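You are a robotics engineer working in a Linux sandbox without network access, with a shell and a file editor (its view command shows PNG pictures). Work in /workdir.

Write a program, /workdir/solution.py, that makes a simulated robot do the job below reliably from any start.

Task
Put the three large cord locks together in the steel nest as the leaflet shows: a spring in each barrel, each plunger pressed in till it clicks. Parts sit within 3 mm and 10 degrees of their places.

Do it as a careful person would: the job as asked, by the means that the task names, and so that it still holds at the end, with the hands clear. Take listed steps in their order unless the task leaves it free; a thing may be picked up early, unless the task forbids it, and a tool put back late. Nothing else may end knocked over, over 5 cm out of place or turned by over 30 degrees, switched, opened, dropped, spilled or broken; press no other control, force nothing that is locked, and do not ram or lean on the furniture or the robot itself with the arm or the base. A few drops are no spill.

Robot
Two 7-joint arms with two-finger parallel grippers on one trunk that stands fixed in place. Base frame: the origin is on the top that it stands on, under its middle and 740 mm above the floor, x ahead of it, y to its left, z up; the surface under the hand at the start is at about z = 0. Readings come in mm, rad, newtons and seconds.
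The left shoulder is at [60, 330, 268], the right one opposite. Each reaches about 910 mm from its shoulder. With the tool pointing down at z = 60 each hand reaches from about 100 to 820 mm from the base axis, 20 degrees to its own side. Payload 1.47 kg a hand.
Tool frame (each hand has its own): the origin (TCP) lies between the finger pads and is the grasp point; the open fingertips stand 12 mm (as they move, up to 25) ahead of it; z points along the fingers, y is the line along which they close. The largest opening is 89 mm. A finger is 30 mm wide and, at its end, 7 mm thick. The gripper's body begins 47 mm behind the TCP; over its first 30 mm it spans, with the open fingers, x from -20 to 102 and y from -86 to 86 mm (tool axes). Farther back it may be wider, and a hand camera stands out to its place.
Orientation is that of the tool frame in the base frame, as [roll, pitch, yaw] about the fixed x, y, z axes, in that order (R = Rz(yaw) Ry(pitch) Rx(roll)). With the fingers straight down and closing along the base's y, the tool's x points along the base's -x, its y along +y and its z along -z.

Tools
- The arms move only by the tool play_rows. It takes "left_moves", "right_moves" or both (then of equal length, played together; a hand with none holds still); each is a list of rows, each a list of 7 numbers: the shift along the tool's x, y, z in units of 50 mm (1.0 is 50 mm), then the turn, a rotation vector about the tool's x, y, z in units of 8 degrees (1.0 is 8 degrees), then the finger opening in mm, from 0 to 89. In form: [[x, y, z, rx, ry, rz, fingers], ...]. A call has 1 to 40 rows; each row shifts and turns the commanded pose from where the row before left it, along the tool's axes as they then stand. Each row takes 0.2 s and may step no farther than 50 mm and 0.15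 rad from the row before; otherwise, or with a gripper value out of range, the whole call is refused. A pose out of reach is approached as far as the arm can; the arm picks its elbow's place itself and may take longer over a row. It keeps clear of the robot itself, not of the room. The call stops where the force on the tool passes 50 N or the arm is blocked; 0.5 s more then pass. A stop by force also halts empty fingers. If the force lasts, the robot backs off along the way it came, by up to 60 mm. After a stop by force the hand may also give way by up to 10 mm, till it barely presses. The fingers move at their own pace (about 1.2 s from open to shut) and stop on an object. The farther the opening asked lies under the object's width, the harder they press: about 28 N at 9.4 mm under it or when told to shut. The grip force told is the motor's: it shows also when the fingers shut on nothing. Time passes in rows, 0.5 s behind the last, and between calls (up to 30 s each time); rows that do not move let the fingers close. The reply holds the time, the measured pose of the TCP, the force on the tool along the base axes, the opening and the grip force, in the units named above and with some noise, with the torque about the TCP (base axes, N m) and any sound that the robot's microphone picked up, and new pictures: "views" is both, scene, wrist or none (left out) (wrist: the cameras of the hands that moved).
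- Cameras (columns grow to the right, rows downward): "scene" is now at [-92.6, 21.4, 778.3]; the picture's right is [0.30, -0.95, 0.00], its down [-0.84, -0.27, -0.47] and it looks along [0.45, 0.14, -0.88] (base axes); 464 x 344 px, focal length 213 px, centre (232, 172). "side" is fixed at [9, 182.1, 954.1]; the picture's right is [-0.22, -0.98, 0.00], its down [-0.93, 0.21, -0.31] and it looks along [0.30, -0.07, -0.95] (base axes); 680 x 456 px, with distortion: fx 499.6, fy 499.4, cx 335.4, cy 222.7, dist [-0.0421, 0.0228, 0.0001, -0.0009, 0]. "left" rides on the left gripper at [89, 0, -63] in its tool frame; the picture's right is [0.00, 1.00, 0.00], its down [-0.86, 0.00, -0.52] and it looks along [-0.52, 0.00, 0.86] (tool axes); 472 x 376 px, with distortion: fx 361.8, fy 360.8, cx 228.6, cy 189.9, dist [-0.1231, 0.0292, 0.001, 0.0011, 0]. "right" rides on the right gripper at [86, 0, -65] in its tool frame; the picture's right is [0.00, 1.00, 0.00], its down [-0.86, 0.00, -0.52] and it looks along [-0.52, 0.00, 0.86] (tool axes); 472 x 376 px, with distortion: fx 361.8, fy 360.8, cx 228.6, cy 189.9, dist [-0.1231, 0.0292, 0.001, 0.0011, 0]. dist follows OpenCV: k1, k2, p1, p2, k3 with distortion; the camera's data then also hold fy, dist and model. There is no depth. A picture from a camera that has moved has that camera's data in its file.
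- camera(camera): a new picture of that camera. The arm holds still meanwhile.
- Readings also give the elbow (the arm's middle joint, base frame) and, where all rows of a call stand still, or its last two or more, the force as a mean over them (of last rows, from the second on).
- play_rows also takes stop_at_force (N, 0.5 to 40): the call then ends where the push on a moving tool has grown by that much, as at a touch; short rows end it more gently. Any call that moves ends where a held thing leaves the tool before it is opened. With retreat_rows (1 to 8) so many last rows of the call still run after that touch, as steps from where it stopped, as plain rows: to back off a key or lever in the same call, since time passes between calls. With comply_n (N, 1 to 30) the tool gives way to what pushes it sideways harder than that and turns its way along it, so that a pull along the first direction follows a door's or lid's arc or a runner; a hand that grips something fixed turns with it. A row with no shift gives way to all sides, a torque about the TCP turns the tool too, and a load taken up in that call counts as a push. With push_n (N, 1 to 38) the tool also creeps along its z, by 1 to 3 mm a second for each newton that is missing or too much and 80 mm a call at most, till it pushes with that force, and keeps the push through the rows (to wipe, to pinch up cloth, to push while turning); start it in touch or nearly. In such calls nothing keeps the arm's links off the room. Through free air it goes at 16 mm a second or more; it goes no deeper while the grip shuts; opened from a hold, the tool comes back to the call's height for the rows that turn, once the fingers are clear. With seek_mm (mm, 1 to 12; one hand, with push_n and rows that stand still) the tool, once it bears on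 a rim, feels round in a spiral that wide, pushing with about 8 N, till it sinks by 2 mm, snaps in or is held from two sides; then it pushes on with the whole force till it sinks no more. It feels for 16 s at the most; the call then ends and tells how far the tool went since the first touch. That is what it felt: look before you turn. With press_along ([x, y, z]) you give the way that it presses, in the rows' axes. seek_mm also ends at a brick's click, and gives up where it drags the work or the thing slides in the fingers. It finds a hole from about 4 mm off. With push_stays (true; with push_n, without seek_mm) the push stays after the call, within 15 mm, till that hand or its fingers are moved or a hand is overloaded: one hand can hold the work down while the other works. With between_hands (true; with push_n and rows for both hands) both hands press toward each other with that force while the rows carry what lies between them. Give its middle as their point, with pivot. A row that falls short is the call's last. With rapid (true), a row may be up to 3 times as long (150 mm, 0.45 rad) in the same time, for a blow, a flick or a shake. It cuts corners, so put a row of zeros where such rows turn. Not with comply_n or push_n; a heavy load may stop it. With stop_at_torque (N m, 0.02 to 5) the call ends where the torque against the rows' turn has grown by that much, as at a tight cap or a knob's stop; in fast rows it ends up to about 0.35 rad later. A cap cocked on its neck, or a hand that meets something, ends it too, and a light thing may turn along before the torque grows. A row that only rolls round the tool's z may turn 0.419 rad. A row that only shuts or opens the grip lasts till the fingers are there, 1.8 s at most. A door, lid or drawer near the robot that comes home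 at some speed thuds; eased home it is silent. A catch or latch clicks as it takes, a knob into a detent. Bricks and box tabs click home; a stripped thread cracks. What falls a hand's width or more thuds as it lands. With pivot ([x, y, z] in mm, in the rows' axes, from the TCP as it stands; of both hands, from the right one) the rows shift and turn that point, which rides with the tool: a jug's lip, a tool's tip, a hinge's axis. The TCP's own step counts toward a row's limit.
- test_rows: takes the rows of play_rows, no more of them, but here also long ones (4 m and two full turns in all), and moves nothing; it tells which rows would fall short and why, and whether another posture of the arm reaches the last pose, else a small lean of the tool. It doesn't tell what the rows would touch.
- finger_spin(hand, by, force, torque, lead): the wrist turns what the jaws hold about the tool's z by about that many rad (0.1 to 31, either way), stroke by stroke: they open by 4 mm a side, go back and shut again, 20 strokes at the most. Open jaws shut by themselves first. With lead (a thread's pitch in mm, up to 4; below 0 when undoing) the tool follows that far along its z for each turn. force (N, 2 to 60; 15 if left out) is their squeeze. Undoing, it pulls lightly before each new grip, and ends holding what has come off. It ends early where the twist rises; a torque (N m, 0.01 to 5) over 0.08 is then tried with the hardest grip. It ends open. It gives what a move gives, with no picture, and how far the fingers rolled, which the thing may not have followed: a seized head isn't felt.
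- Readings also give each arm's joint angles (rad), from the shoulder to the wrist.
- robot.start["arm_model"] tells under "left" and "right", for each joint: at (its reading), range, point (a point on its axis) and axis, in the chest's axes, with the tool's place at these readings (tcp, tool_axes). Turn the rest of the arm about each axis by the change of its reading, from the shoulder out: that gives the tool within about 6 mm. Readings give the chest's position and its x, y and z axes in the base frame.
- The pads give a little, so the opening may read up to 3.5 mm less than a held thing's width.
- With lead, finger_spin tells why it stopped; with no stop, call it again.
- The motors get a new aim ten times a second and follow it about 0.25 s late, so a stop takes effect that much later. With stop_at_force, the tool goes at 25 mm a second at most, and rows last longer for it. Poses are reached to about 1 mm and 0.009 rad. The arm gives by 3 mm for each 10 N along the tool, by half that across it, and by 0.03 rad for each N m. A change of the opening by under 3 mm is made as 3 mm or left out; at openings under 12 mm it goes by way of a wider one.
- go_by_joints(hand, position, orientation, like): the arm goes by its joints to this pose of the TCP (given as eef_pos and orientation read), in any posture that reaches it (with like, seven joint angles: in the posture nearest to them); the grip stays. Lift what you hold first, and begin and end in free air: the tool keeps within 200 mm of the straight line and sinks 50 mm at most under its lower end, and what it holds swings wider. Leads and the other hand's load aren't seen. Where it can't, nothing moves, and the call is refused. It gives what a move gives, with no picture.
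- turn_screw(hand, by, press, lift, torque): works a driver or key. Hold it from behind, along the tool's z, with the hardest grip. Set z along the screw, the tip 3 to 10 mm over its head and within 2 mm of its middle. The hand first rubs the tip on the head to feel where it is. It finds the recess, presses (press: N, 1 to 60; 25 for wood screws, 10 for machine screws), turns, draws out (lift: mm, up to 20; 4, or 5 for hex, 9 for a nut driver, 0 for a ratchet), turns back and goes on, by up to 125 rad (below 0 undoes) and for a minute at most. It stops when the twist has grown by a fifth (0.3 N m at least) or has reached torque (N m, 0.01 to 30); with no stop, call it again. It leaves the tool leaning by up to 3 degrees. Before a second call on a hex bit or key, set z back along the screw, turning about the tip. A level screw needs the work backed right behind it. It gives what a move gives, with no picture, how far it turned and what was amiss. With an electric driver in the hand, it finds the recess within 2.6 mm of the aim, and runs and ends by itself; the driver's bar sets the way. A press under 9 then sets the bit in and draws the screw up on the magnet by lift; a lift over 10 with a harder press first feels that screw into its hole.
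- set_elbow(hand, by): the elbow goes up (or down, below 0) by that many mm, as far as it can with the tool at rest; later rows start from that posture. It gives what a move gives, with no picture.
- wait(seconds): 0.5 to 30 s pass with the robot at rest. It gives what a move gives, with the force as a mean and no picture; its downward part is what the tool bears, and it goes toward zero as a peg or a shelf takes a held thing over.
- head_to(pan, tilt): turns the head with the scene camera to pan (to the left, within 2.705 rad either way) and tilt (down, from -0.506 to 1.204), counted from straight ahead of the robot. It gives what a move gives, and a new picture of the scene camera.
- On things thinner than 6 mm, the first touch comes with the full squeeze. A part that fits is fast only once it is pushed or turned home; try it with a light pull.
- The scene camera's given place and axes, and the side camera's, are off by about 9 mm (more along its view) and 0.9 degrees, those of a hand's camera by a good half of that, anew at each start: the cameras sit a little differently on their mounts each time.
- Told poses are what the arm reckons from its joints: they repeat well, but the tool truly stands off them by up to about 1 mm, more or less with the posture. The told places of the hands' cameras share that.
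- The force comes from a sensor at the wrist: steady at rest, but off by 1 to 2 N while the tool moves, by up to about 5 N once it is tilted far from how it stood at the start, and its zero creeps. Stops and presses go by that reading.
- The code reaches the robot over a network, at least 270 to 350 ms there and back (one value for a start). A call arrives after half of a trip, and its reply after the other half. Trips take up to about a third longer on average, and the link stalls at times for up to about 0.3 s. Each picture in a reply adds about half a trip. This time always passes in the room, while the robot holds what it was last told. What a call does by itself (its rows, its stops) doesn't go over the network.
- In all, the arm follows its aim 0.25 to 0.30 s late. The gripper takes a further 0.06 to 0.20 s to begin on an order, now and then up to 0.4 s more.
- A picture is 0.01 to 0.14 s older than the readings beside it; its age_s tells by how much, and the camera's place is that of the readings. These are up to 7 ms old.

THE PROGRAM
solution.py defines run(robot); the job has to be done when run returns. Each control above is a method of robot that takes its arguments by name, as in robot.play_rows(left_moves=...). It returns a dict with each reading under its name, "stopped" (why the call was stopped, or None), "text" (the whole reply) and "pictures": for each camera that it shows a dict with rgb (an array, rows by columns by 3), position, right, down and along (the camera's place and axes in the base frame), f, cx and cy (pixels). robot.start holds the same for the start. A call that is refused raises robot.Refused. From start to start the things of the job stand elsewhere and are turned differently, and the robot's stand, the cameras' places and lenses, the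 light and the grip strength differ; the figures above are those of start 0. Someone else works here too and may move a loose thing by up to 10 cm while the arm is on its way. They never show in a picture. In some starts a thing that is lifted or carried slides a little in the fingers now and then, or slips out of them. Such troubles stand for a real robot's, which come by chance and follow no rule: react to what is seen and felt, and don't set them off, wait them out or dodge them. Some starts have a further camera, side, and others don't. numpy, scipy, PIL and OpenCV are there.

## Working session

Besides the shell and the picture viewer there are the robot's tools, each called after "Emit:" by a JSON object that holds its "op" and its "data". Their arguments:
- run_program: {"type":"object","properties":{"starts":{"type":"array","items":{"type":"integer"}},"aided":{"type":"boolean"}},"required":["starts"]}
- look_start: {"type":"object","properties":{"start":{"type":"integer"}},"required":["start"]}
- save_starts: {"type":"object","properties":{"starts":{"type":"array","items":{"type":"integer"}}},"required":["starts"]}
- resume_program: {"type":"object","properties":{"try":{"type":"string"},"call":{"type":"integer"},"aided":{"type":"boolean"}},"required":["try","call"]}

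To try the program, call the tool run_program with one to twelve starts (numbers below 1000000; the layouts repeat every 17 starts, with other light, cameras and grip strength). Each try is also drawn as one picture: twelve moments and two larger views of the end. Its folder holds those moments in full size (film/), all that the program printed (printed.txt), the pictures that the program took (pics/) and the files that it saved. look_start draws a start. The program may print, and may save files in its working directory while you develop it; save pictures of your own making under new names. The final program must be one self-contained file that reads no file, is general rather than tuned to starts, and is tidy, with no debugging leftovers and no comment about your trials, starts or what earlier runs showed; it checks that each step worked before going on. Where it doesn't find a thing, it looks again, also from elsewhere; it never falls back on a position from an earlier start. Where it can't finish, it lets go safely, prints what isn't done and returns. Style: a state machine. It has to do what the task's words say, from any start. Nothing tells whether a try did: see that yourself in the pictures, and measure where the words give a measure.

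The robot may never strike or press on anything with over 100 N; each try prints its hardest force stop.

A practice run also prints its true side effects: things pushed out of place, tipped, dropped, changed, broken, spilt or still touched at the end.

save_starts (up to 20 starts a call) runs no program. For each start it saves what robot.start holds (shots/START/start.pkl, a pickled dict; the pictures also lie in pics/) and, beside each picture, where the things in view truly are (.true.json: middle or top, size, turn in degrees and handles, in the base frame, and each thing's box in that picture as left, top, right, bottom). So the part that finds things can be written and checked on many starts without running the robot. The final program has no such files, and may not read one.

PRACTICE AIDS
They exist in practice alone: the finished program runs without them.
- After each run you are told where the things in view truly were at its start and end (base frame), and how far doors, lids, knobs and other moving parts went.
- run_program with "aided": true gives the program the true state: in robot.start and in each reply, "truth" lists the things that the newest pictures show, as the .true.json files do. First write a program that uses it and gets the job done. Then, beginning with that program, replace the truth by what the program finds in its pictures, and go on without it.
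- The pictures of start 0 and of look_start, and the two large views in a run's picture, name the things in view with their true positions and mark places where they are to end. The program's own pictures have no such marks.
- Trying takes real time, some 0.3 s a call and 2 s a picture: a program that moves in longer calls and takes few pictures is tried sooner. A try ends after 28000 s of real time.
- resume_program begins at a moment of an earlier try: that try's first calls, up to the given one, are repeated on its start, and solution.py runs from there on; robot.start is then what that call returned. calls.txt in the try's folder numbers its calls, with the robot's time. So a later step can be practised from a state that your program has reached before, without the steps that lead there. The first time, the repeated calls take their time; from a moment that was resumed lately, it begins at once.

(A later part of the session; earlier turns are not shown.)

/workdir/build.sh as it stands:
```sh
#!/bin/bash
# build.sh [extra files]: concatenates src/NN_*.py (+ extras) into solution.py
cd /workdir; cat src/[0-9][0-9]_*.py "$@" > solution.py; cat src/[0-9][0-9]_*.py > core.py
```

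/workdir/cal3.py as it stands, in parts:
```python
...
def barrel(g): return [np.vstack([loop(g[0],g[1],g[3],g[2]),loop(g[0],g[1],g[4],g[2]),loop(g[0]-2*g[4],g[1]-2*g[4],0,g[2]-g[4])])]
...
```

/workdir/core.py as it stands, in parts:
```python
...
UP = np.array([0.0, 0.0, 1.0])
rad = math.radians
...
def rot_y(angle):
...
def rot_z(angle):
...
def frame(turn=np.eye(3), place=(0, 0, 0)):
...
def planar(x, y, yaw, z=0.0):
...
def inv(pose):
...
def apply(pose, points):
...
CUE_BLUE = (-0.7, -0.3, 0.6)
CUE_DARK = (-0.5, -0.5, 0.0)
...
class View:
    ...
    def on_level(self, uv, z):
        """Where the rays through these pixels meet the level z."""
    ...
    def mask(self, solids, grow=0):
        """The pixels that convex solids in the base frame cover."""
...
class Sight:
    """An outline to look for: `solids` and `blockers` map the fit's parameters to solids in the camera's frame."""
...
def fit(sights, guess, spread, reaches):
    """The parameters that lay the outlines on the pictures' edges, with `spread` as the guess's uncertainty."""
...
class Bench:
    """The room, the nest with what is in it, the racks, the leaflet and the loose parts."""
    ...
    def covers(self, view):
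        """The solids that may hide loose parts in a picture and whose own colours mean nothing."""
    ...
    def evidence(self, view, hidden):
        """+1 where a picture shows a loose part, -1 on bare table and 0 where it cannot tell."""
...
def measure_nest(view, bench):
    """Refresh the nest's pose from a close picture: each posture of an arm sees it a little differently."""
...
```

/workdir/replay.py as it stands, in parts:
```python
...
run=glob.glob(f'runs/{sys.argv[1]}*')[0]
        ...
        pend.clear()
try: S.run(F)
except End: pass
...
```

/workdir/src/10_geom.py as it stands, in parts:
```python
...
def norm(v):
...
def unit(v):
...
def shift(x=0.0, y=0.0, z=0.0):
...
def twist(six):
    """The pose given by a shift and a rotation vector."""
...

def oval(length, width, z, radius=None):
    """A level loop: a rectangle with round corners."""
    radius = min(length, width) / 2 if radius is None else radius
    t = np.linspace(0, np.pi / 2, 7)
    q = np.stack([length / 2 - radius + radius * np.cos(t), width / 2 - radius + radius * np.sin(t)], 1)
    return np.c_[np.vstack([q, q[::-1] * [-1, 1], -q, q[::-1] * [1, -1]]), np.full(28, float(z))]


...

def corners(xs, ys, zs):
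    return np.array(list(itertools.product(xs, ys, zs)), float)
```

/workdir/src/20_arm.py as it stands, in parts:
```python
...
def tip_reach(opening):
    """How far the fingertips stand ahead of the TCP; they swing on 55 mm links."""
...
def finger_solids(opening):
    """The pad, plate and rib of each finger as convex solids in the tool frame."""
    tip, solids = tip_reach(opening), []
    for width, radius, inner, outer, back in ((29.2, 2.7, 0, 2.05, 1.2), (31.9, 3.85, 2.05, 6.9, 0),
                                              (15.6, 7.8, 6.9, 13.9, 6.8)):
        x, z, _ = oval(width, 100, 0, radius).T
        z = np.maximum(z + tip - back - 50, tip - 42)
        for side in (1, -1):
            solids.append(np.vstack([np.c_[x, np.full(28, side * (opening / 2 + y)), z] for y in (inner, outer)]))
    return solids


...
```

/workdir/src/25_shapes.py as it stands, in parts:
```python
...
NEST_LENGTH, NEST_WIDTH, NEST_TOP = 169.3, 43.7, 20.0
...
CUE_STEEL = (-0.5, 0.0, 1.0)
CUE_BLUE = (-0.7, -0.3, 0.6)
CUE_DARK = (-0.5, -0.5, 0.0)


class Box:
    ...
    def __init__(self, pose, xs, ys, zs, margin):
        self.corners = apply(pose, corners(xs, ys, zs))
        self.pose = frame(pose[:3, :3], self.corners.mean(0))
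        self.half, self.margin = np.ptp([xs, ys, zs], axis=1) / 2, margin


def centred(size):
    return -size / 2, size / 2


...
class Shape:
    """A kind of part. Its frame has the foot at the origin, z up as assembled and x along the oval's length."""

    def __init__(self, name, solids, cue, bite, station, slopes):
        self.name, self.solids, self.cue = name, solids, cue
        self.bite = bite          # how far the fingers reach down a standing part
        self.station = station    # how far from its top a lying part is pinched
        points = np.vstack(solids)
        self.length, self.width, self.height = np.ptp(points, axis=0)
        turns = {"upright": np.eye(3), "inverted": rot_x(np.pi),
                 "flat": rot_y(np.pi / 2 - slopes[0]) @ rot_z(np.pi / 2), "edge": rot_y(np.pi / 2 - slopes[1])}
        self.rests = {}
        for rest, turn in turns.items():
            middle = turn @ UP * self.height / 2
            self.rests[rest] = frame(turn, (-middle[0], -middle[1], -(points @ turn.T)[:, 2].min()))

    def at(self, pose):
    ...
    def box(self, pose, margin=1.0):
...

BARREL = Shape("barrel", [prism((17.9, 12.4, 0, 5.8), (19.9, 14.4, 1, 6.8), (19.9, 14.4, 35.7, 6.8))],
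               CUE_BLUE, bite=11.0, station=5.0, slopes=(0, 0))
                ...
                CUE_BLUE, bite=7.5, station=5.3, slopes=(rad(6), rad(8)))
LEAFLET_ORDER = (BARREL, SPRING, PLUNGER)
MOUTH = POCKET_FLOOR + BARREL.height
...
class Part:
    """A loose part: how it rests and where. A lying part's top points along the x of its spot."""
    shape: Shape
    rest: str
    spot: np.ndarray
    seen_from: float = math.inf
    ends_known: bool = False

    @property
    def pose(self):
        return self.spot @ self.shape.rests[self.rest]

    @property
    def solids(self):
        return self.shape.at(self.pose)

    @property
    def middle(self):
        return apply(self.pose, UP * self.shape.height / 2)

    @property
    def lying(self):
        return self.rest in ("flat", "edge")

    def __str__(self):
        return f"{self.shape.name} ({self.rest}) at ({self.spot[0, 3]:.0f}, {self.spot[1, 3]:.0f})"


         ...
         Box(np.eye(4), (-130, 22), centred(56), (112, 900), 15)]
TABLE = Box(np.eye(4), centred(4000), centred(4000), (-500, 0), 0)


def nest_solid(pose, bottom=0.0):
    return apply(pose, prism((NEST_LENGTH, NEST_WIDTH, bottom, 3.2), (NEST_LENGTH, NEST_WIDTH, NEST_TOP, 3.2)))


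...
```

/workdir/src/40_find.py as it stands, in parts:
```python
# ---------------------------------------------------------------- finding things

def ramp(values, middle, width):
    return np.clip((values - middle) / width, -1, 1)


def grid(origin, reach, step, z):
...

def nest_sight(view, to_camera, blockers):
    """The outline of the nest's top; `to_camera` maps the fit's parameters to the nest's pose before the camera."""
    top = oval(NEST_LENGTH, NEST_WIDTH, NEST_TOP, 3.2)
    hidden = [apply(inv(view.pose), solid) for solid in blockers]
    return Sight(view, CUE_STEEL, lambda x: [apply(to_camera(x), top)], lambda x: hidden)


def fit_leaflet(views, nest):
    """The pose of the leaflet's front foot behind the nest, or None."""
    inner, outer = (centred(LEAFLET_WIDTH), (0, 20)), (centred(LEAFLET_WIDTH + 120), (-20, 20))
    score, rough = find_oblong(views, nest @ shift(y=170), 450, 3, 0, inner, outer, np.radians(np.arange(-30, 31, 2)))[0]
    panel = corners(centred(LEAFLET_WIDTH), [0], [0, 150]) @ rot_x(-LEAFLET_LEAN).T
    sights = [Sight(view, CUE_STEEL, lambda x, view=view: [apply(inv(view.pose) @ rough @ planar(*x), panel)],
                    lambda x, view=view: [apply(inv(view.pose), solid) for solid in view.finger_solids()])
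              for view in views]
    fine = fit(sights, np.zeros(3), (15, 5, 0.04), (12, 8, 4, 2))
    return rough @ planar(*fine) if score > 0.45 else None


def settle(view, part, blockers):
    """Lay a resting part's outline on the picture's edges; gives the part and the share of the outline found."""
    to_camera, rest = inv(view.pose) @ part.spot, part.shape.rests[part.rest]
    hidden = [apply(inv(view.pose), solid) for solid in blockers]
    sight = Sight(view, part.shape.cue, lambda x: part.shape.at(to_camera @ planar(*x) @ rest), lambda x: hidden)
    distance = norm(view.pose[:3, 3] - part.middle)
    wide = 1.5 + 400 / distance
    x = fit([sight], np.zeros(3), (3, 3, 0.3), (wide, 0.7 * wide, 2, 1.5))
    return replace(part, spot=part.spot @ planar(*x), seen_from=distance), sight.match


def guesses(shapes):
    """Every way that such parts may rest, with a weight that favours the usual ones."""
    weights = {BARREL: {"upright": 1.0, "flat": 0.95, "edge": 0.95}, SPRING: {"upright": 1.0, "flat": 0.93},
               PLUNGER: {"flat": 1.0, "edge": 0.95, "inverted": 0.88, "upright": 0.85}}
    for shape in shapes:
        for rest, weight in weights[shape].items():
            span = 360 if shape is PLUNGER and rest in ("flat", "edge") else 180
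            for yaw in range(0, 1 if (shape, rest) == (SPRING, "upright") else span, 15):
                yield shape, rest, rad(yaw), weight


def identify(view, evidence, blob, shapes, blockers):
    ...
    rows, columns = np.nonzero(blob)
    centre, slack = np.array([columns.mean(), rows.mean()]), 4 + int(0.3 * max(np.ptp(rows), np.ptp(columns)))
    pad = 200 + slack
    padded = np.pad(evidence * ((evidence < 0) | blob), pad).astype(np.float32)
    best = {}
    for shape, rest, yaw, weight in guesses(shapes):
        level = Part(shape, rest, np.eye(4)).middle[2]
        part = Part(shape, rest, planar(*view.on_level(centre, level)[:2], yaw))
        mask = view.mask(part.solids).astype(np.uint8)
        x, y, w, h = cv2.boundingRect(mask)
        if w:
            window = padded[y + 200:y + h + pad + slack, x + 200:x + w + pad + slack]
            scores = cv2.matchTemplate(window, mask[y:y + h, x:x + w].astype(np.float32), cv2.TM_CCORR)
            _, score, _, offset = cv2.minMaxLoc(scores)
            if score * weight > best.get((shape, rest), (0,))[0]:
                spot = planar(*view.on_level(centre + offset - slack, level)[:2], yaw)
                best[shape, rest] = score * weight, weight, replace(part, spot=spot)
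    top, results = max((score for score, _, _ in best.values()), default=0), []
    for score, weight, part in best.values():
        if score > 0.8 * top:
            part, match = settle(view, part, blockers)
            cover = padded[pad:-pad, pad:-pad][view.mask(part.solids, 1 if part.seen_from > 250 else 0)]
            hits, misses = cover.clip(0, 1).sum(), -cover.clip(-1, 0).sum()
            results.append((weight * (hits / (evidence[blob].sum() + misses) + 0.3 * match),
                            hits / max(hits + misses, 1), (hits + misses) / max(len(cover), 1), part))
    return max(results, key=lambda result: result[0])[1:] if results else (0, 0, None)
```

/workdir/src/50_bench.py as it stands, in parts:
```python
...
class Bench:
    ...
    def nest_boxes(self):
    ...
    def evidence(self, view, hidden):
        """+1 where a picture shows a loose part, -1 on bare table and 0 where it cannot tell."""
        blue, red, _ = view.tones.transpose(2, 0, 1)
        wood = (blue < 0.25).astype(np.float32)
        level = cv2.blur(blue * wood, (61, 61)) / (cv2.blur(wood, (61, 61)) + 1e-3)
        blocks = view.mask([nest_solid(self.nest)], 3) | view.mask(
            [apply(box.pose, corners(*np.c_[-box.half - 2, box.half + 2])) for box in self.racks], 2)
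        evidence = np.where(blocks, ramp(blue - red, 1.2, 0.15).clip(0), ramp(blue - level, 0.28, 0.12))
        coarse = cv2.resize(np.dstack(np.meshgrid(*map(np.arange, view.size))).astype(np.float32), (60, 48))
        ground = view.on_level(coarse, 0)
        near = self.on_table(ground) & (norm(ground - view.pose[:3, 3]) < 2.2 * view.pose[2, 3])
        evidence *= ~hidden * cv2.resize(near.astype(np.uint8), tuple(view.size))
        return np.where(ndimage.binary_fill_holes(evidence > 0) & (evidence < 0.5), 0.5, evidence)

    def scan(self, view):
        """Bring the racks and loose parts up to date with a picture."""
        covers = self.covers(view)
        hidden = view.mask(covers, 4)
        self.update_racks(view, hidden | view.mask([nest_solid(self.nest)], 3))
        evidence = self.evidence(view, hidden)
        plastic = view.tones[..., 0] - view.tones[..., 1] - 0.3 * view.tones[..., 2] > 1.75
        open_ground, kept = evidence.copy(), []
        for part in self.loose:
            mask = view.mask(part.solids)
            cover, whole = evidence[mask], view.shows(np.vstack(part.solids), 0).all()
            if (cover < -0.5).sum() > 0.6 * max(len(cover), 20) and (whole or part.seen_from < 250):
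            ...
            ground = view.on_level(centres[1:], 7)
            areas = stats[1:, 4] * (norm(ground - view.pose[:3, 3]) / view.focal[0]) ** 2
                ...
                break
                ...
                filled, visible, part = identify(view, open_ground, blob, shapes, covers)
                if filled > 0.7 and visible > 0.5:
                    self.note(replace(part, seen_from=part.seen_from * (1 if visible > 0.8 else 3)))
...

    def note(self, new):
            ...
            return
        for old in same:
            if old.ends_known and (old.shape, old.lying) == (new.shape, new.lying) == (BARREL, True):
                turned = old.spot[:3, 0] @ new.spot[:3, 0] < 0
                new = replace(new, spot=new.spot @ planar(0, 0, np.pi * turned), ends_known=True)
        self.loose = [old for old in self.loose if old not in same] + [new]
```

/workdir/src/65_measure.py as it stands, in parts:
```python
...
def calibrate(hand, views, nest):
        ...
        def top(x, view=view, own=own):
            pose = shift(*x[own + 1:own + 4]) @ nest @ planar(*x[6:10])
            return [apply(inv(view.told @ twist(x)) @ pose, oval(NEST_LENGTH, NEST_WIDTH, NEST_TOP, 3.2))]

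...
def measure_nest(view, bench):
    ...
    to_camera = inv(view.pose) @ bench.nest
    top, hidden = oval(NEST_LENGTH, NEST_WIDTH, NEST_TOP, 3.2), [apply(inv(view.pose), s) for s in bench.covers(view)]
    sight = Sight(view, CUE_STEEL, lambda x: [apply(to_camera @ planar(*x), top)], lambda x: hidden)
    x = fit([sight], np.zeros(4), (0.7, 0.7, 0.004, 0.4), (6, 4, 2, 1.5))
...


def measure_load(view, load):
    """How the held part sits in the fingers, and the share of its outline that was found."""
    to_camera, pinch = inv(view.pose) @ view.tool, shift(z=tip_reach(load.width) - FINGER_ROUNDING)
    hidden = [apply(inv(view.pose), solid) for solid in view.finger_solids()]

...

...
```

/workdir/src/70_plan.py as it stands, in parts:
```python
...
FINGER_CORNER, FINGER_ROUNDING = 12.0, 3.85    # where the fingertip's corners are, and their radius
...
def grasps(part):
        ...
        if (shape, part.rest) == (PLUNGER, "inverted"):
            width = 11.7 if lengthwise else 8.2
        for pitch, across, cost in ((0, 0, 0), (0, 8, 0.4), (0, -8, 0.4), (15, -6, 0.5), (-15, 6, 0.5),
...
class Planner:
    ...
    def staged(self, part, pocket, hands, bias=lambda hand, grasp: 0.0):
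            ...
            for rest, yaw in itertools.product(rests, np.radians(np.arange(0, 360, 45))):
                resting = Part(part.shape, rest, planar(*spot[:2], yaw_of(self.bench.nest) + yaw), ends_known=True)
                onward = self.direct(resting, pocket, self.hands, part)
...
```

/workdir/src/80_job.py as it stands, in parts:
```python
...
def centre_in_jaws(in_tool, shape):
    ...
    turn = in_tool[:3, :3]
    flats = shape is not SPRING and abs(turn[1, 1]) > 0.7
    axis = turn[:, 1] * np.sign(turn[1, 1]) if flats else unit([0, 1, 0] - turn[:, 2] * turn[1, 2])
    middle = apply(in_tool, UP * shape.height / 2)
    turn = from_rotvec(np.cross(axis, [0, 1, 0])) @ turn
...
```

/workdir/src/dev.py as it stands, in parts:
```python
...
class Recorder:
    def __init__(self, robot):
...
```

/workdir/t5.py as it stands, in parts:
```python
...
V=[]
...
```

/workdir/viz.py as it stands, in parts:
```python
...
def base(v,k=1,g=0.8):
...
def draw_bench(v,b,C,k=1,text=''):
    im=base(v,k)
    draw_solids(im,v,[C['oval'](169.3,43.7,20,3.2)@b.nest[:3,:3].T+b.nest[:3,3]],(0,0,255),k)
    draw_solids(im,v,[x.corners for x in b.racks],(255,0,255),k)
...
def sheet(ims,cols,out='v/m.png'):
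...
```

View /workdir/v/m.png

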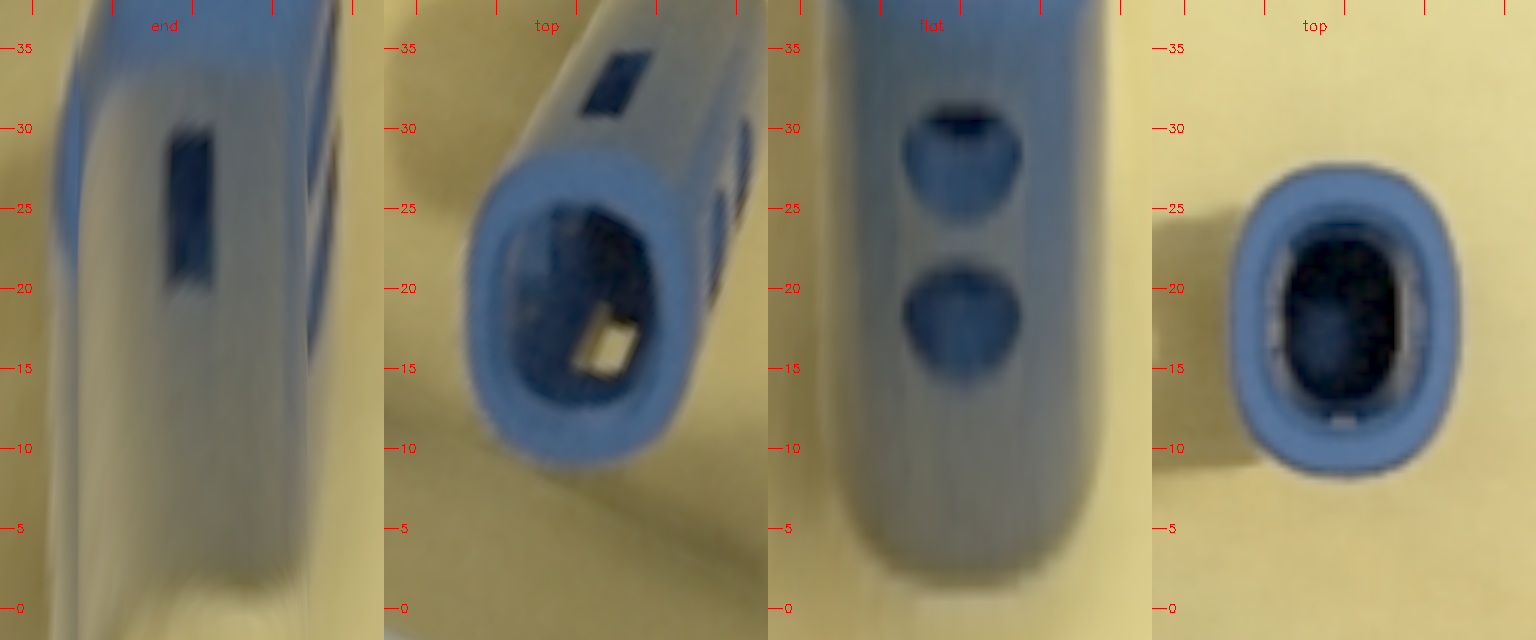

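```bash
cd /workdir && cat > t6.py <<'E'
exec(open('t5.py').read().split('ims=[]')[0])
np.set_printoptions(precision=2,suppress=True,linewidth=160)
def se(l,w,z,n):
    t=np.linspace(0,2*np.pi,40,endpoint=False); c,s=np.cos(t),np.sin(t); r=(abs(c)**n+abs(s)**n)**(-1/n)
    return np.c_[l/2*r*c,w/2*r*s,np.full(40,z)]
def bar(p): l,w,n,H,ct,cf=p; return [np.vstack([se(l-2*cf,w-2*cf,0,n),se(l,w,cf,n),se(l,w,H-ct,n),se(l-2*ct,w-2*ct,H,n)])]
ks=(4,6,7,8)
for cue in (CUE_BLUE,CUE_DARK,(-1,0,0.3)):
    S=[Sight(V[k],cue,lambda x,k=k,j=j:[apply(inv(V[k].pose)@planar(298.7+x[6+2*j],82.6+x[7+2*j],rad(155)),s) for s in bar(x[:6])]) for j,k in enumerate(ks)]
    x=fit(S,np.r_[20,14.5,2.6,36,0.8,1.2,np.zeros(8)],np.r_[1,1,1,1,.6,.6,[.5]*8],(3,2,2,1.5,1.5)); print(cue,x,[round(s.match,2) for s in S])
def pl(p):
    l,w,n,sl,sw,sn,L,hh,ct,cf=p
    return [np.vstack([se(sl-2*cf,sw-2*cf,0,sn),se(sl,sw,cf,sn),se(sl,sw,L,sn)]),np.vstack([se(l,w,L,n),se(l,w,L+hh-ct,n),se(l-2*ct,w-2*ct,L+hh,n)])]
ks=(9,10,11,12)
def pose(x,j): return planar(204.9+x[12+2*j],-158.3+x[13+2*j],rad(14),x[10])@frame(rot_y(np.pi/2-x[11])@rot_z(np.pi/2))
for cue in (CUE_BLUE,CUE_DARK):
    S=[Sight(V[k],cue,lambda x,k=k,j=j:[apply(inv(V[k].pose)@pose(x,j),s) for s in pl(x[:10])]) for j,k in enumerate(ks)]
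    x=fit(S,np.r_[18,13.2,2.6,11.7,8.2,2.6,22.3,8.3,1,1.3,4.1,0.1,np.zeros(8)],np.r_[1,1,.5,1,1,.5,1,1,.5,.5,.3,.01,[.5]*8],(3,2,2,1.5,1.5)); print(cue,x,[round(s.match,2) for s in S])
E
python3 t6.py
```

```text
(-0.7, -0.3, 0.6) [19.68 14.64  2.46 35.88  0.84  1.29  0.09 -0.02 -0.07  0.   -0.07  0.31 -0.17 -0.13] [0.89, 0.84, 0.83, 1.0]
(-0.5, -0.5, 0.0) [19.71 14.71  2.48 35.79  0.88  1.33  0.05 -0.03 -0.09  0.01 -0.06  0.34 -0.16 -0.12] [0.91, 0.76, 0.83, 1.0]
(-1, 0, 0.3) [19.68 14.66  2.47 35.84  0.86  1.3   0.07 -0.02 -0.08  0.01 -0.07  0.33 -0.17 -0.13] [0.89, 0.81, 0.83, 1.0]
(-0.7, -0.3, 0.6) [17.8  13.56  2.51 11.65  8.47  2.67 22.09  8.36  1.32  1.16  4.23  0.11  0.19 -0.02  0.36 -0.08  0.12  0.17 -0.57 -0.38] [0.94, 0.88, 0.98, 0.98]
(-0.5, -0.5, 0.0) [17.72 13.64  2.49 11.5   8.39  2.76 22.09  8.34  1.29  1.1   4.23  0.11  0.2  -0.01  0.34 -0.09  0.1   0.18 -0.58 -0.33] [0.92, 0.9, 1.0, 0.96]
```

```bash
cd /workdir && python3 - <<'E'
s=open('src/10_geom.py').read()
i=s.index('def oval('); j=s.index('def corners(')
s=s[:i]+'''def oblong(length, width, z, radius):
    """A level loop: a rectangle with round corners."""
    t = np.linspace(0, np.pi / 2, 7)
    q = np.stack([length / 2 - radius + radius * np.cos(t), width / 2 - radius + radius * np.sin(t)], 1)
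    return np.c_[np.vstack([q, q[::-1] * [-1, 1], -q, q[::-1] * [1, -1]]), np.full(28, float(z))]


def oval(length, width, z, power=2.5):
    """A level loop: an ellipse, squarer for powers above two."""
    t = np.linspace(0, 2 * np.pi, 32, endpoint=False)
    radius = (np.abs(np.cos(t)) ** power + np.abs(np.sin(t)) ** power) ** (-1 / power)
    return np.c_[length / 2 * radius * np.cos(t), width / 2 * radius * np.sin(t), np.full(32, float(z))]


def prism(*loops):
    return np.vstack([oval(*loop) for loop in loops])


'''+s[j:]
open('src/10_geom.py','w').write(s)
s=open('src/20_arm.py').read().replace('oval(width, 100, 0, radius)','oblong(width, 100, 0, radius)'); open('src/20_arm.py','w').write(s)
s=open('src/25_shapes.py').read()
i=s.index('BARREL = Shape'); j=s.index('LEAFLET_ORDER')
s=s[:i]+'''def barrel_openings():
    """The mouth, the two slots and the four cord holes: each one's rim and the way it faces."""
    slot = corners([9.75], (-1.5, 1.5), (20, 30))
    x, z, _ = oval(7.3, 7.3, 0, 2).T
    holes = [np.c_[x, 7.32 * (1 - np.abs(x / 9.85) ** 2.5) ** 0.4, z + level] for level in (18, 28)]
    sides = [(slot, np.array([1, 0, 0]))] + [(hole, np.array([0, 1, 0])) for hole in holes]
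    return [(oval(12.8, 9.2, 34.9), UP)] + sides + [(rim * [-1, -1, 1], -facing) for rim, facing in sides]


BARREL = Shape("barrel", [prism((17.1, 12.05, 0), (19.7, 14.65, 1.3), (19.7, 14.65, 35.05), (18, 12.95, 35.9))],
               CUE_BLUE, bite=11.0, station=5.0, openings=barrel_openings())
SPRING = Shape("spring", [prism((7.8, 7.8, 0, 2), (7.8, 7.8, 13.6, 2))], CUE_STEEL, bite=6.0, station=2.5)
PLUNGER = Shape("plunger", [prism((9.3, 6.1, 0), (11.65, 8.45, 1.2), (11.65, 8.45, 22.1)),
                            prism((17.8, 13.6, 22.1), (17.8, 13.6, 29.15), (15.2, 11, 30.45))],
                CUE_BLUE, bite=7.5, station=5.3, slopes=(rad(6.3), rad(8)))
'''+s[j:]
s=s.replace("def __init__(self, name, solids, cue, bite, station, slopes):\n        self.name, self.solids, self.cue = name, solids, cue","def __init__(self, name, solids, cue, bite, station, slopes=(0, 0), openings=()):\n        self.name, self.solids, self.cue, self.openings = name, solids, cue, openings")
s=s.replace("CUE_DARK = (-0.5, -0.5, 0.0)\n","CUE_DARK = (-0.5, -0.5, 0.0)\nCUE_HOLLOW = (0.0, -0.5, -0.5)\n")
s=s.replace('''def nest_solid(pose, bottom=0.0):
    return apply(pose, prism((NEST_LENGTH, NEST_WIDTH, bottom, 3.2), (NEST_LENGTH, NEST_WIDTH, NEST_TOP, 3.2)))
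''','''NEST_RIM = oblong(NEST_LENGTH, NEST_WIDTH, NEST_TOP, 3.2)
NEST_SOLID = np.vstack([NEST_RIM, NEST_RIM * [1, 1, 0]])
''').replace("(-500, 0), 0)\n\n\nNEST_RIM","(-500, 0), 0)\nNEST_RIM")
s=s.replace("    ends_known: bool = False\n","")
open('src/25_shapes.py','w').write(s)
s=open('src/50_bench.py').read().replace("nest_solid(self.nest)","apply(self.nest, NEST_SOLID)")
i=s.index("        for old in same:\n            if old.ends_known"); j=s.index("        self.loose = [old for old in self.loose if old not in same]")
s=s[:i]+s[j:]
open('src/50_bench.py','w').write(s)
s=open('src/70_plan.py').read().replace(", ends_known=True","").replace("width = 11.7 if lengthwise else 8.2","width = np.ptp(shape.solids[0], axis=0)[0 if lengthwise else 1]"); open('src/70_plan.py','w').write(s)
s=open('src/65_measure.py').read()
s=s.replace("oval(NEST_LENGTH, NEST_WIDTH, NEST_TOP, 3.2))]","NEST_RIM)]").replace("top, hidden = oval(NEST_LENGTH, NEST_WIDTH, NEST_TOP, 3.2), [","hidden = [").replace("planar(*x), top)]","planar(*x), NEST_RIM)]")
i=s.index("    to_camera, pinch ="); 
s=s[:i]+'''    pinch = shift(z=tip_reach(load.width) - FINGER_ROUNDING)

    def in_tool(x):
        return pinch @ twist(x) @ inv(pinch) @ load.in_tool

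    sights = part_sights(view, load.shape, lambda x: view.tool @ in_tool(x), 6, view.finger_solids())
    x = fit(sights, np.zeros(6), (0.5, 0.1, 0.5, 0.01, 0.02, 0.08), (8, 5, 3, 2, 1.5))
    return in_tool(x), sights[0].match


'''
open('src/65_measure.py','w').write(s)
s=open('src/40_find.py').read()
i=s.index('def nest_sight'); j=s.index('def fit_leaflet'); s=s[:i]+s[j:]
i=s.index('def settle('); j=s.index('def guesses')
s=s[:i]+'''def part_sights(view, shape, pose, parameters, blockers):
    """A part's outline and then those of its openings that face the camera; `pose` maps parameters to its pose."""
    to_camera = inv(view.pose)
    hidden = [apply(to_camera, solid) for solid in blockers]
    sights = [Sight(view, shape.cue, lambda x: shape.at(to_camera @ pose(x)), lambda x: hidden)]
    eye = apply(inv(pose(np.zeros(parameters))), view.pose[:3, 3])
    rims = [rim for rim, facing in shape.openings if unit(eye - rim.mean(0)) @ facing > 0.3]
    if rims and norm(eye) < CLOSE_LOOK:
        sights.append(Sight(view, CUE_HOLLOW, lambda x: [apply(to_camera @ pose(x), rim) for rim in rims],
                            lambda x: hidden, weight=2.0, contrast=6.0))
    return sights


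def settle(view, part, blockers):
    """Lay a resting part's outlines on the picture's edges; gives the part and how much of each was found."""
    rest = part.shape.rests[part.rest]
    sights = part_sights(view, part.shape, lambda x: part.spot @ planar(*x) @ rest, 3, blockers)
    distance = norm(view.pose[:3, 3] - part.middle)
    wide = 1.5 + 400 / distance
    x = fit(sights, np.zeros(3), (3, 3, 0.3), (wide, 0.7 * wide, 2, 1.5))
    return replace(part, spot=part.spot @ planar(*x), seen_from=distance), [sight.match for sight in sights]


def right_way_round(view, barrel, blockers):
    """A barrel's outline is the same from both ends; its openings tell which end is the mouth."""
    if barrel.lying:
        other = replace(barrel, spot=barrel.spot @ planar(0, 0, np.pi))
    else:
        other = replace(barrel, rest="inverted")
    (first, found), (second, rival) = settle(view, barrel, blockers), settle(view, other, blockers)
    return second if sum(rival[1:]) > sum(found[1:]) + 0.15 * (not barrel.lying) else first


'''+s[j:]
s=s.replace("part, match = settle(view, part, blockers)","part, (match, *_) = settle(view, part, blockers)")
s=s.replace('''    return max(results, key=lambda result: result[0])[1:] if results else (0, 0, None)
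''','''    _, filled, visible, part = max(results, key=lambda result: result[0], default=(0, 0, 0, None))
    if part and part.shape is BARREL and part.seen_from < CLOSE_LOOK:
        part = right_way_round(view, part, blockers)
    return filled, visible, part
''')
s=s.replace("finding things\n\n","finding things\n\nCLOSE_LOOK = 260.0    # from this near, a part's openings show\n\n\n")
open('src/40_find.py','w').write(s)
s=open('viz.py').read().replace("C['oval'](169.3,43.7,20,3.2)","C['NEST_RIM']"); open('viz.py','w').write(s)
E
./build.sh src/dev.py; python3 t3.py | tail -12 | cut -c1-260
```

```text
3 0.71 ['bu 295.6 327.8 54 d387', 'pf 229.3 203.2 -83 d360', 'pf 453.6 256.5 -144 d377', 'bu 449.7 184.5 5 d353', 'bu 298.4 82.9 155 d332', 'su 433.2 88.0 -0 d355', 'su 248.1 62.1 -1 d355']
0 0.12 ['bu 295.6 327.8 54 d387', 'pf 229.3 203.2 -83 d360', 'pf 453.6 256.5 -144 d377', 'bu 449.7 184.5 5 d353', 'bu 298.4 82.9 155 d332', 'su 433.2 88.0 -0 d355', 'su 248.1 62.1 -1 d355']
4 0.36 ['bu 295.6 327.8 54 d387', 'pf 229.3 203.2 -83 d360', 'pf 453.6 256.5 -144 d377', 'bu 449.7 184.5 5 d353', 'su 248.1 62.1 -1 d355', 'bu 298.8 82.6 156 d184', 'su 433.6 87.9 0 d203']
6 0.37 ['bu 295.6 327.8 54 d387', 'pf 229.3 203.2 -83 d360', 'pf 453.6 256.5 -144 d377', 'bu 449.7 184.5 5 d353', 'su 433.6 87.9 0 d203', 'bu 298.6 82.6 155 d145', 'su 248.8 61.9 -1 d141']
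7 0.37 ['bu 295.6 327.8 54 d387', 'pf 229.3 203.2 -83 d360', 'pf 453.6 256.5 -144 d377', 'bu 449.7 184.5 5 d353', 'su 433.6 87.9 0 d203', 'bu 298.6 82.9 155 d145', 'su 248.7 62.3 1 d146']
8 0.34 ['bu 295.6 327.8 54 d387', 'pf 229.3 203.2 -83 d360', 'pf 453.6 256.5 -144 d377', 'bu 449.7 184.5 5 d353', 'su 433.6 87.9 0 d203', 'bu 298.5 82.5 155 d152', 'su 248.6 61.9 -1 d172']
9 0.46 ['bu 295.6 327.8 54 d387', 'pf 229.3 203.2 -83 d360', 'pf 453.6 256.5 -144 d377', 'bu 449.7 184.5 5 d353', 'su 433.6 87.9 0 d203', 'bu 298.5 82.5 155 d152', 'su 248.6 61.9 -1 d172', 'pf 205.0 -158.2 14 d112', 'su 246.9 -108.2 -3 d112']
10 0.36 ['bu 295.6 327.8 54 d387', 'pf 229.3 203.2 -83 d360', 'pf 453.6 256.5 -144 d377', 'bu 449.7 184.5 5 d353', 'su 433.6 87.9 0 d203', 'bu 298.5 82.5 155 d152', 'su 248.6 61.9 -1 d172', 'pf 205.2 -158.3 14 d121', 'su 247.2 -108.2 1 d139']
11 0.35 ['bu 295.6 327.8 54 d387', 'pf 229.3 203.2 -83 d360', 'pf 453.6 256.5 -144 d377', 'bu 449.7 184.5 5 d353', 'su 433.6 87.9 0 d203', 'bu 298.5 82.5 155 d152', 'su 248.6 61.9 -1 d172', 'pf 205.0 -158.0 14 d131', 'su 246.9 -107.9 0 d142']
12 0.36 ['bu 295.6 327.8 54 d387', 'pf 229.3 203.2 -83 d360', 'pf 453.6 256.5 -144 d377', 'bu 449.7 184.5 5 d353', 'su 433.6 87.9 0 d203', 'bu 298.5 82.5 155 d152', 'su 248.6 61.9 -1 d172', 'pf 204.3 -158.6 14 d131', 'su 246.1 -108.5 -4 d122']
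15 0.16 ['bu 295.6 327.8 54 d387', 'pf 229.3 203.2 -83 d360', 'pf 453.6 256.5 -144 d377', 'bu 449.7 184.5 5 d353', 'su 433.6 87.9 0 d203', 'bu 298.5 82.5 155 d152', 'su 248.6 61.9 -1 d172', 'pf 204.3 -158.6 14 d131', 'su 246.1 -108.5 -4 d122']
5 0.15 ['bu 295.6 327.8 54 d387', 'pf 229.3 203.2 -83 d360', 'pf 453.6 256.5 -144 d377', 'bu 449.7 184.5 5 d353', 'su 433.6 87.9 0 d203', 'bu 298.5 82.5 155 d152', 'su 248.6 61.9 -1 d172', 'pf 204.3 -158.6 14 d131', 'su 246.1 -108.5 -4 d122']
```

```bash
cd /workdir && python3 - <<'E'
s=open('src/80_job.py').read()
s=s.replace('''    flats = shape is not SPRING and abs(turn[1, 1]) > 0.7
    axis = turn[:, 1] * np.sign(turn[1, 1]) if flats else unit([0, 1, 0] - turn[:, 2] * turn[1, 2])
''','''    axis = unit([0, 1, 0] - turn[:, 2] * turn[1, 2])
''')
open('src/80_job.py','w').write(s)
E
./build.sh src/dev.py
```

```text
(no output)
```

Emit:
{"op": "run_program", "data": {"starts": [0]}}

```text
start 0: the program ran to its end; ended at 112 s after 65 calls; force stops 0; side effects: none; picture: runs/008_start0/film.png
truly, at the start (base frame, mm): large lock barrel middle [296.0, 327.0, 18.0], turned 49.0 degrees; large lock spring middle [434.0, 88.0, 7.0], turned 46.0 degrees; large lock barrel middle [451.0, 184.0, 18.0], turned -175.0 degrees; large lock spring middle [247.0, -108.0, 7.0], turned 153.0 degrees; large lock barrel middle [299.0, 83.0, 18.0], turned 155.0 degrees; large lock plunger middle [232.0, 188.0, 6.0], turned 7.0 degrees; large lock plunger middle [442.0, 247.0, 6.0], turned -54.0 degrees; large lock plunger middle [220.0, -154.0, 6.0], turned 104.0 degrees; leaflet middle [609.0, 96.0, 133.0], turned -85.0 degrees; barrel rack middle [368.0, 315.0, 9.0], turned -90.0 degrees; plunger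 rack middle [368.0, -65.0, 9.0], turned -90.0 degrees
truly, at the end (base frame, mm): large lock barrel middle [296.0, 327.0, 18.0], turned 49.0 degrees; large lock spring middle [434.0, 88.0, 7.0], turned 46.0 degrees; large lock barrel middle [358.0, 125.0, 24.0], turned 90.0 degrees; large lock spring middle [247.0, -108.0, 7.0], turned 153.0 degrees; large lock barrel middle [358.0, 167.0, 24.0], turned -90.0 degrees; large lock spring middle [249.0, 62.0, 7.0], turned 110.0 degrees; large lock plunger middle [232.0, 188.0, 6.0], turned 7.0 degrees; large lock plunger middle [442.0, 247.0, 6.0], turned -54.0 degrees; large lock plunger middle [220.0, -154.0, 6.0], turned 104.0 degrees; plunger rack middle [368.0, -65.0, 9.0], turned -90.0 degrees
== locate call 0 t=0
== survey call 2 t=3
== approach call 23 t=41 right barrel (upright) at (299, 83) cost 0.3 pocket 0
== take call 27 t=51
grip 14.8 27.3 [ 0.05 -0.13 -0.3 ] [ 0.09  0.5  -0.73] [0.  0.  0.1]
== carry call 32 t=59
load 1.0 [-0.1   0.09  0.09] [-0.18 -0.26  0.82] 14.8
nest [-0.11 -0.06 -0.46]
== insert call 35 t=63
over [ 0.05 -0.   17.05]
insert True [-0.35  0.2   0.25] [-0.1  0.   0.5]
== approach call 43 t=76 right barrel (upright) at (451, 184) cost 0.3 pocket 1
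== take call 47 t=83
grip 14.8 28.0 [-0.09 -0.11 -0.1 ] [ 0.01 -0.19 -0.23] [-0.3 -0.3  0.3]
== carry call 52 t=91
load 0.8947368421052632 [0.05 0.38 0.15] [-0.74 -0.13  0.42] 14.8
nest [-0.    0.07  0.17]
== insert call 55 t=95
over [ 0.34  0.24 16.93]
insert True [0.04 0.24 0.13] [-0.3  0.   1. ]
== search call 63 t=108
search ['plunger (inverted) at (293, 325)', 'plunger (flat) at (232, 188)', 'plunger (flat) at (219, -155)', 'plunger (flat) at (442, 247)', 'spring (upright) at (248, 62)', 'spring (upright) at (433, 88)']
== finish call 63 t=108
```

```bash
cd /workdir && python3 replay.py 008 0 47 | tail -2
```

```text
== take call 47 t=83
12 pictures
```

View /workdir/v/m.png

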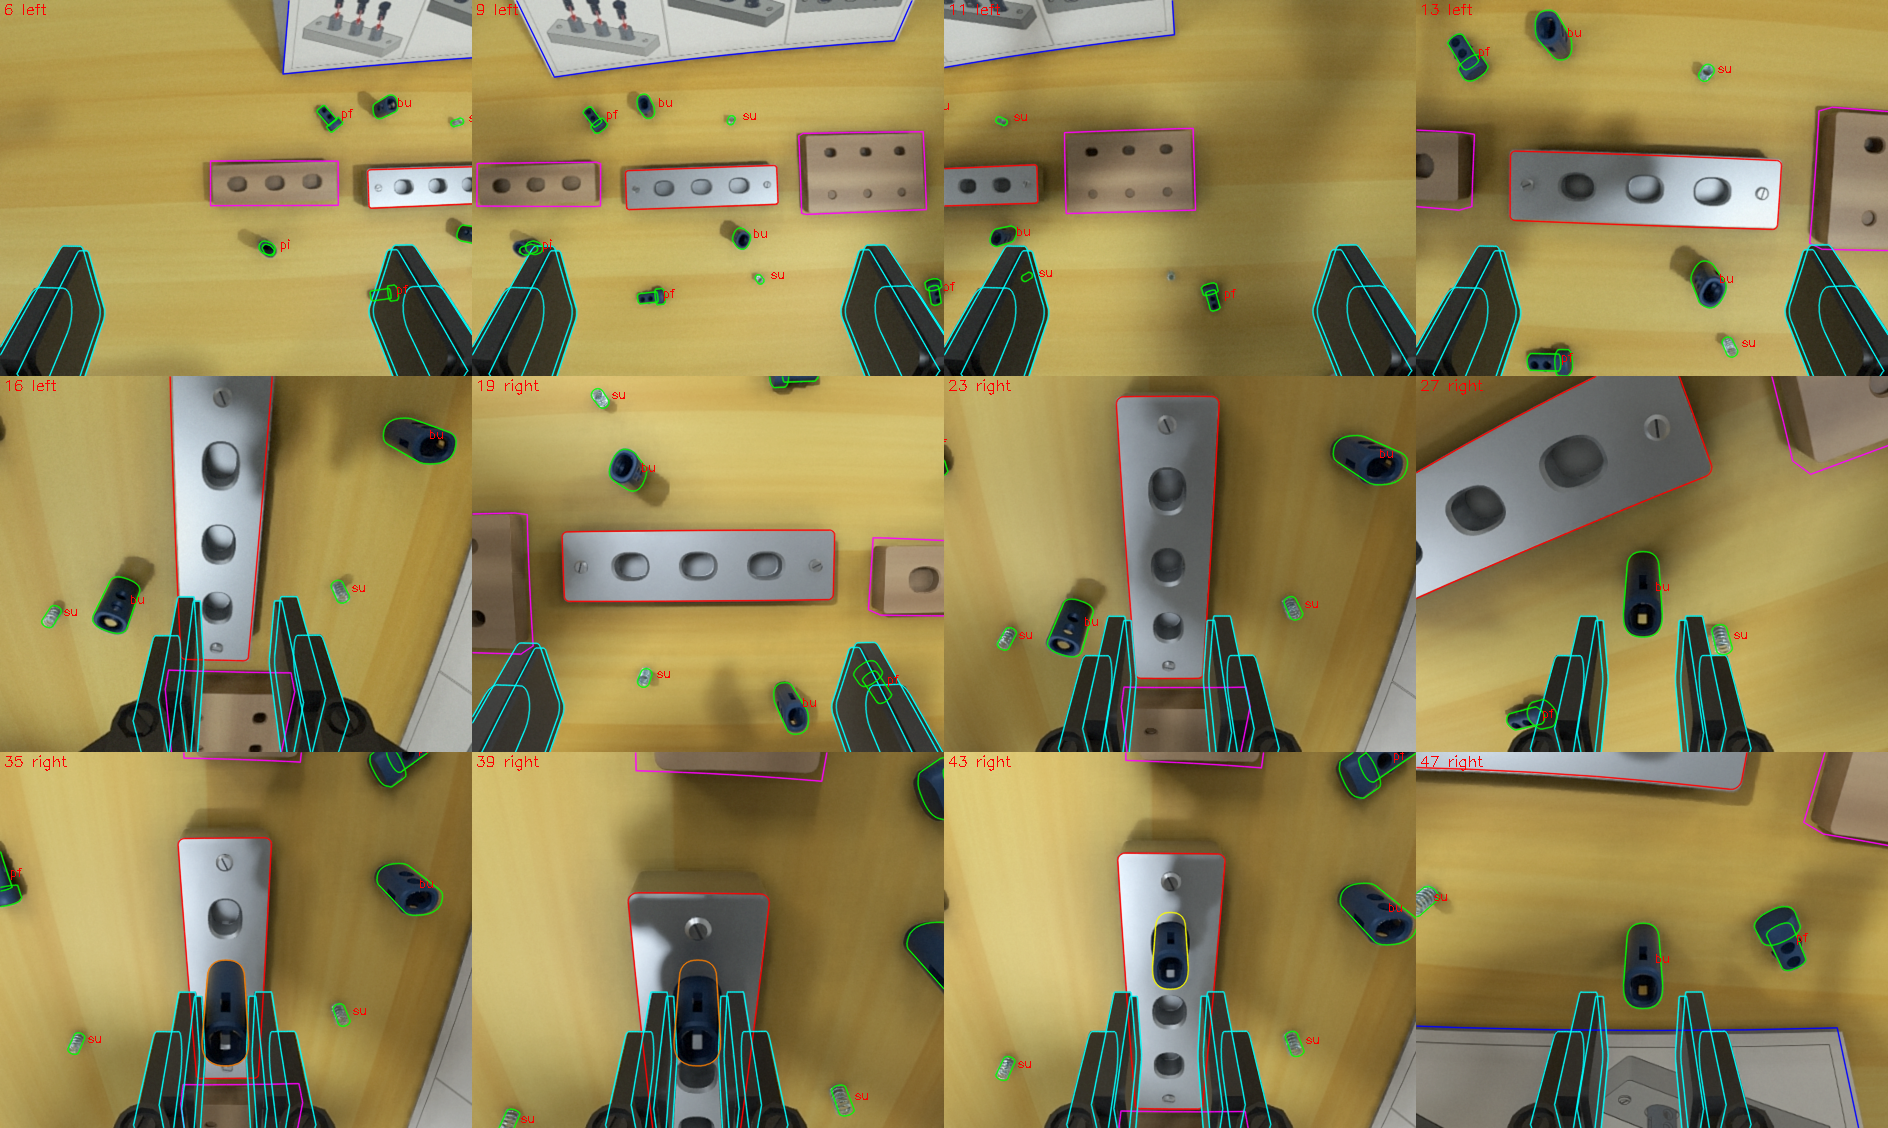

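```bash
cd /workdir && cat > t7.py <<'E'
import sys
sys.argv=['x','008','0','24']
src=open('replay.py').read().replace("try: S.run(F)","""
scan=S.Bench.scan; EV=[]
def scan2(self,v):
    scan(self,v); hid=v.mask(self.covers(v),4); e=self.evidence(v,hid); t=v.tones
    EV.append(np.hstack([base(v),cv2.cvtColor(((e+1)*127).astype(np.uint8),cv2.COLOR_GRAY2BGR),cv2.applyColorMap(np.clip((t[...,0]-t[...,1]-.3*t[...,2])*100,0,255).astype(np.uint8),cv2.COLORMAP_TURBO)]))
S.Bench.scan=scan2
try: S.run(F)""")
exec(src)
sheet([EV[0],EV[2],EV[4]],1)
E
python3 t7.py | tail -1
```

```text
7 pictures
```

View /workdir/v/m.png

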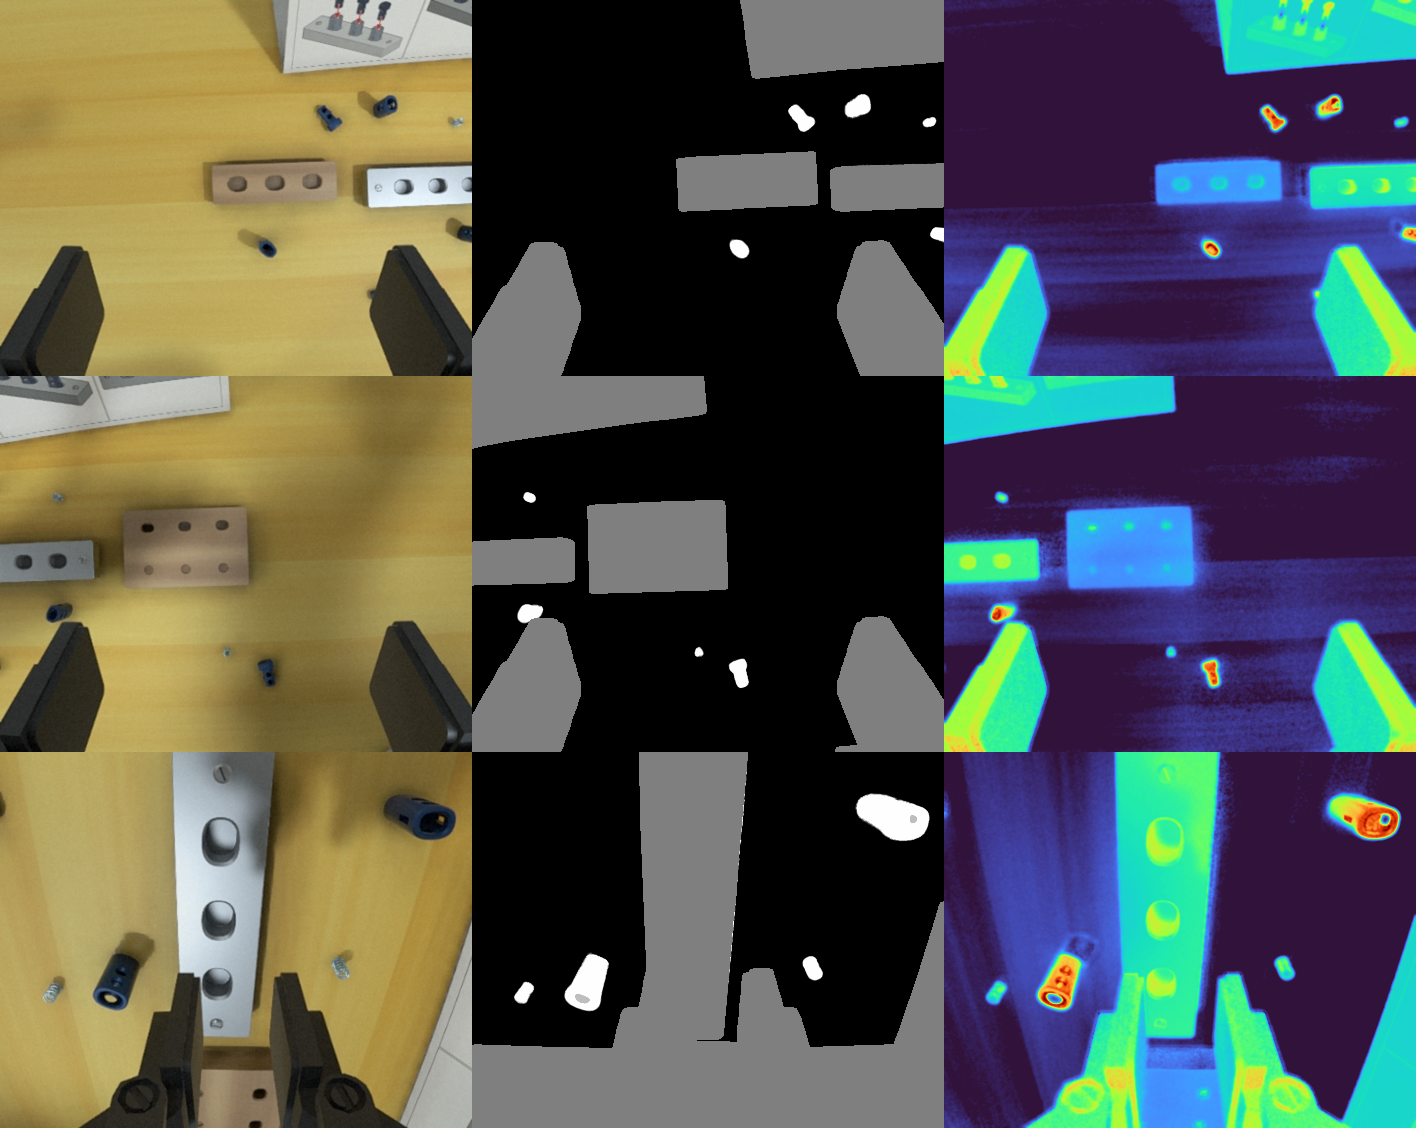

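```bash
cd /workdir && python3 - <<'E'
s=open('src/40_find.py').read()
s=s.replace("view.mask(part.solids, 1 if part.seen_from > 250 else 0)","view.mask(part.solids)")
s=s.replace('''def guesses(shapes):
    """Every way that such parts may rest, with a weight that favours the usual ones."""''','''def guesses(shapes, close):
    """The ways that such parts may rest, with weights for the usual ones. Rare ones count only from close by."""''')
s=s.replace('''            span = 360 if''','''            if weight < 0.9 and not close:
                continue
            span = 360 if''')
s=s.replace("guesses(shapes):\n        level","guesses(shapes, norm(view.on_level(centre, 7) - view.pose[:3, 3]) < CLOSE_LOOK):\n        level")
open('src/40_find.py','w').write(s)
s=open('src/50_bench.py').read()
s=s.replace('''        blocks = view.mask([apply(self.nest, NEST_SOLID)], 3) | view.mask(
            [apply(box.pose, corners(*np.c_[-box.half - 2, box.half + 2])) for box in self.racks], 2)
''','''        blocks = view.mask([box.grown(1.5) for box in (self.nest_boxes()[0], *self.racks)], 3)
''')
s=s.replace("view.mask([apply(self.nest, NEST_SOLID)], 3))","view.mask([self.nest_boxes()[0].grown(1.5)], 3))")
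s=s.replace("if filled > 0.7 and visible > 0.5:","if filled > 0.6 and visible > 0.5:")
s=s.replace('''        covers = self.covers(view)
        hidden''','''        measure_nest(view, self)
        covers = self.covers(view)
        hidden''')
open('src/50_bench.py','w').write(s)
s=open('src/25_shapes.py').read()
s=s.replace("NEST_SOLID = np.vstack([NEST_RIM, NEST_RIM * [1, 1, 0]])\n","")
s=s.replace('''/ 2, margin

''','''/ 2, margin

    def grown(self, by):
        return apply(self.pose, corners(*np.c_[-self.half - by, self.half + by]))

''')
open('src/25_shapes.py','w').write(s)
E
./build.sh src/dev.py; python3 replay.py 008 0 24 | tail -4
```

```text
== locate call 0 t=0
== survey call 2 t=3
== approach call 23 t=41 right barrel (upright) at (299, 83) cost 0.3 pocket 0
7 pictures
```

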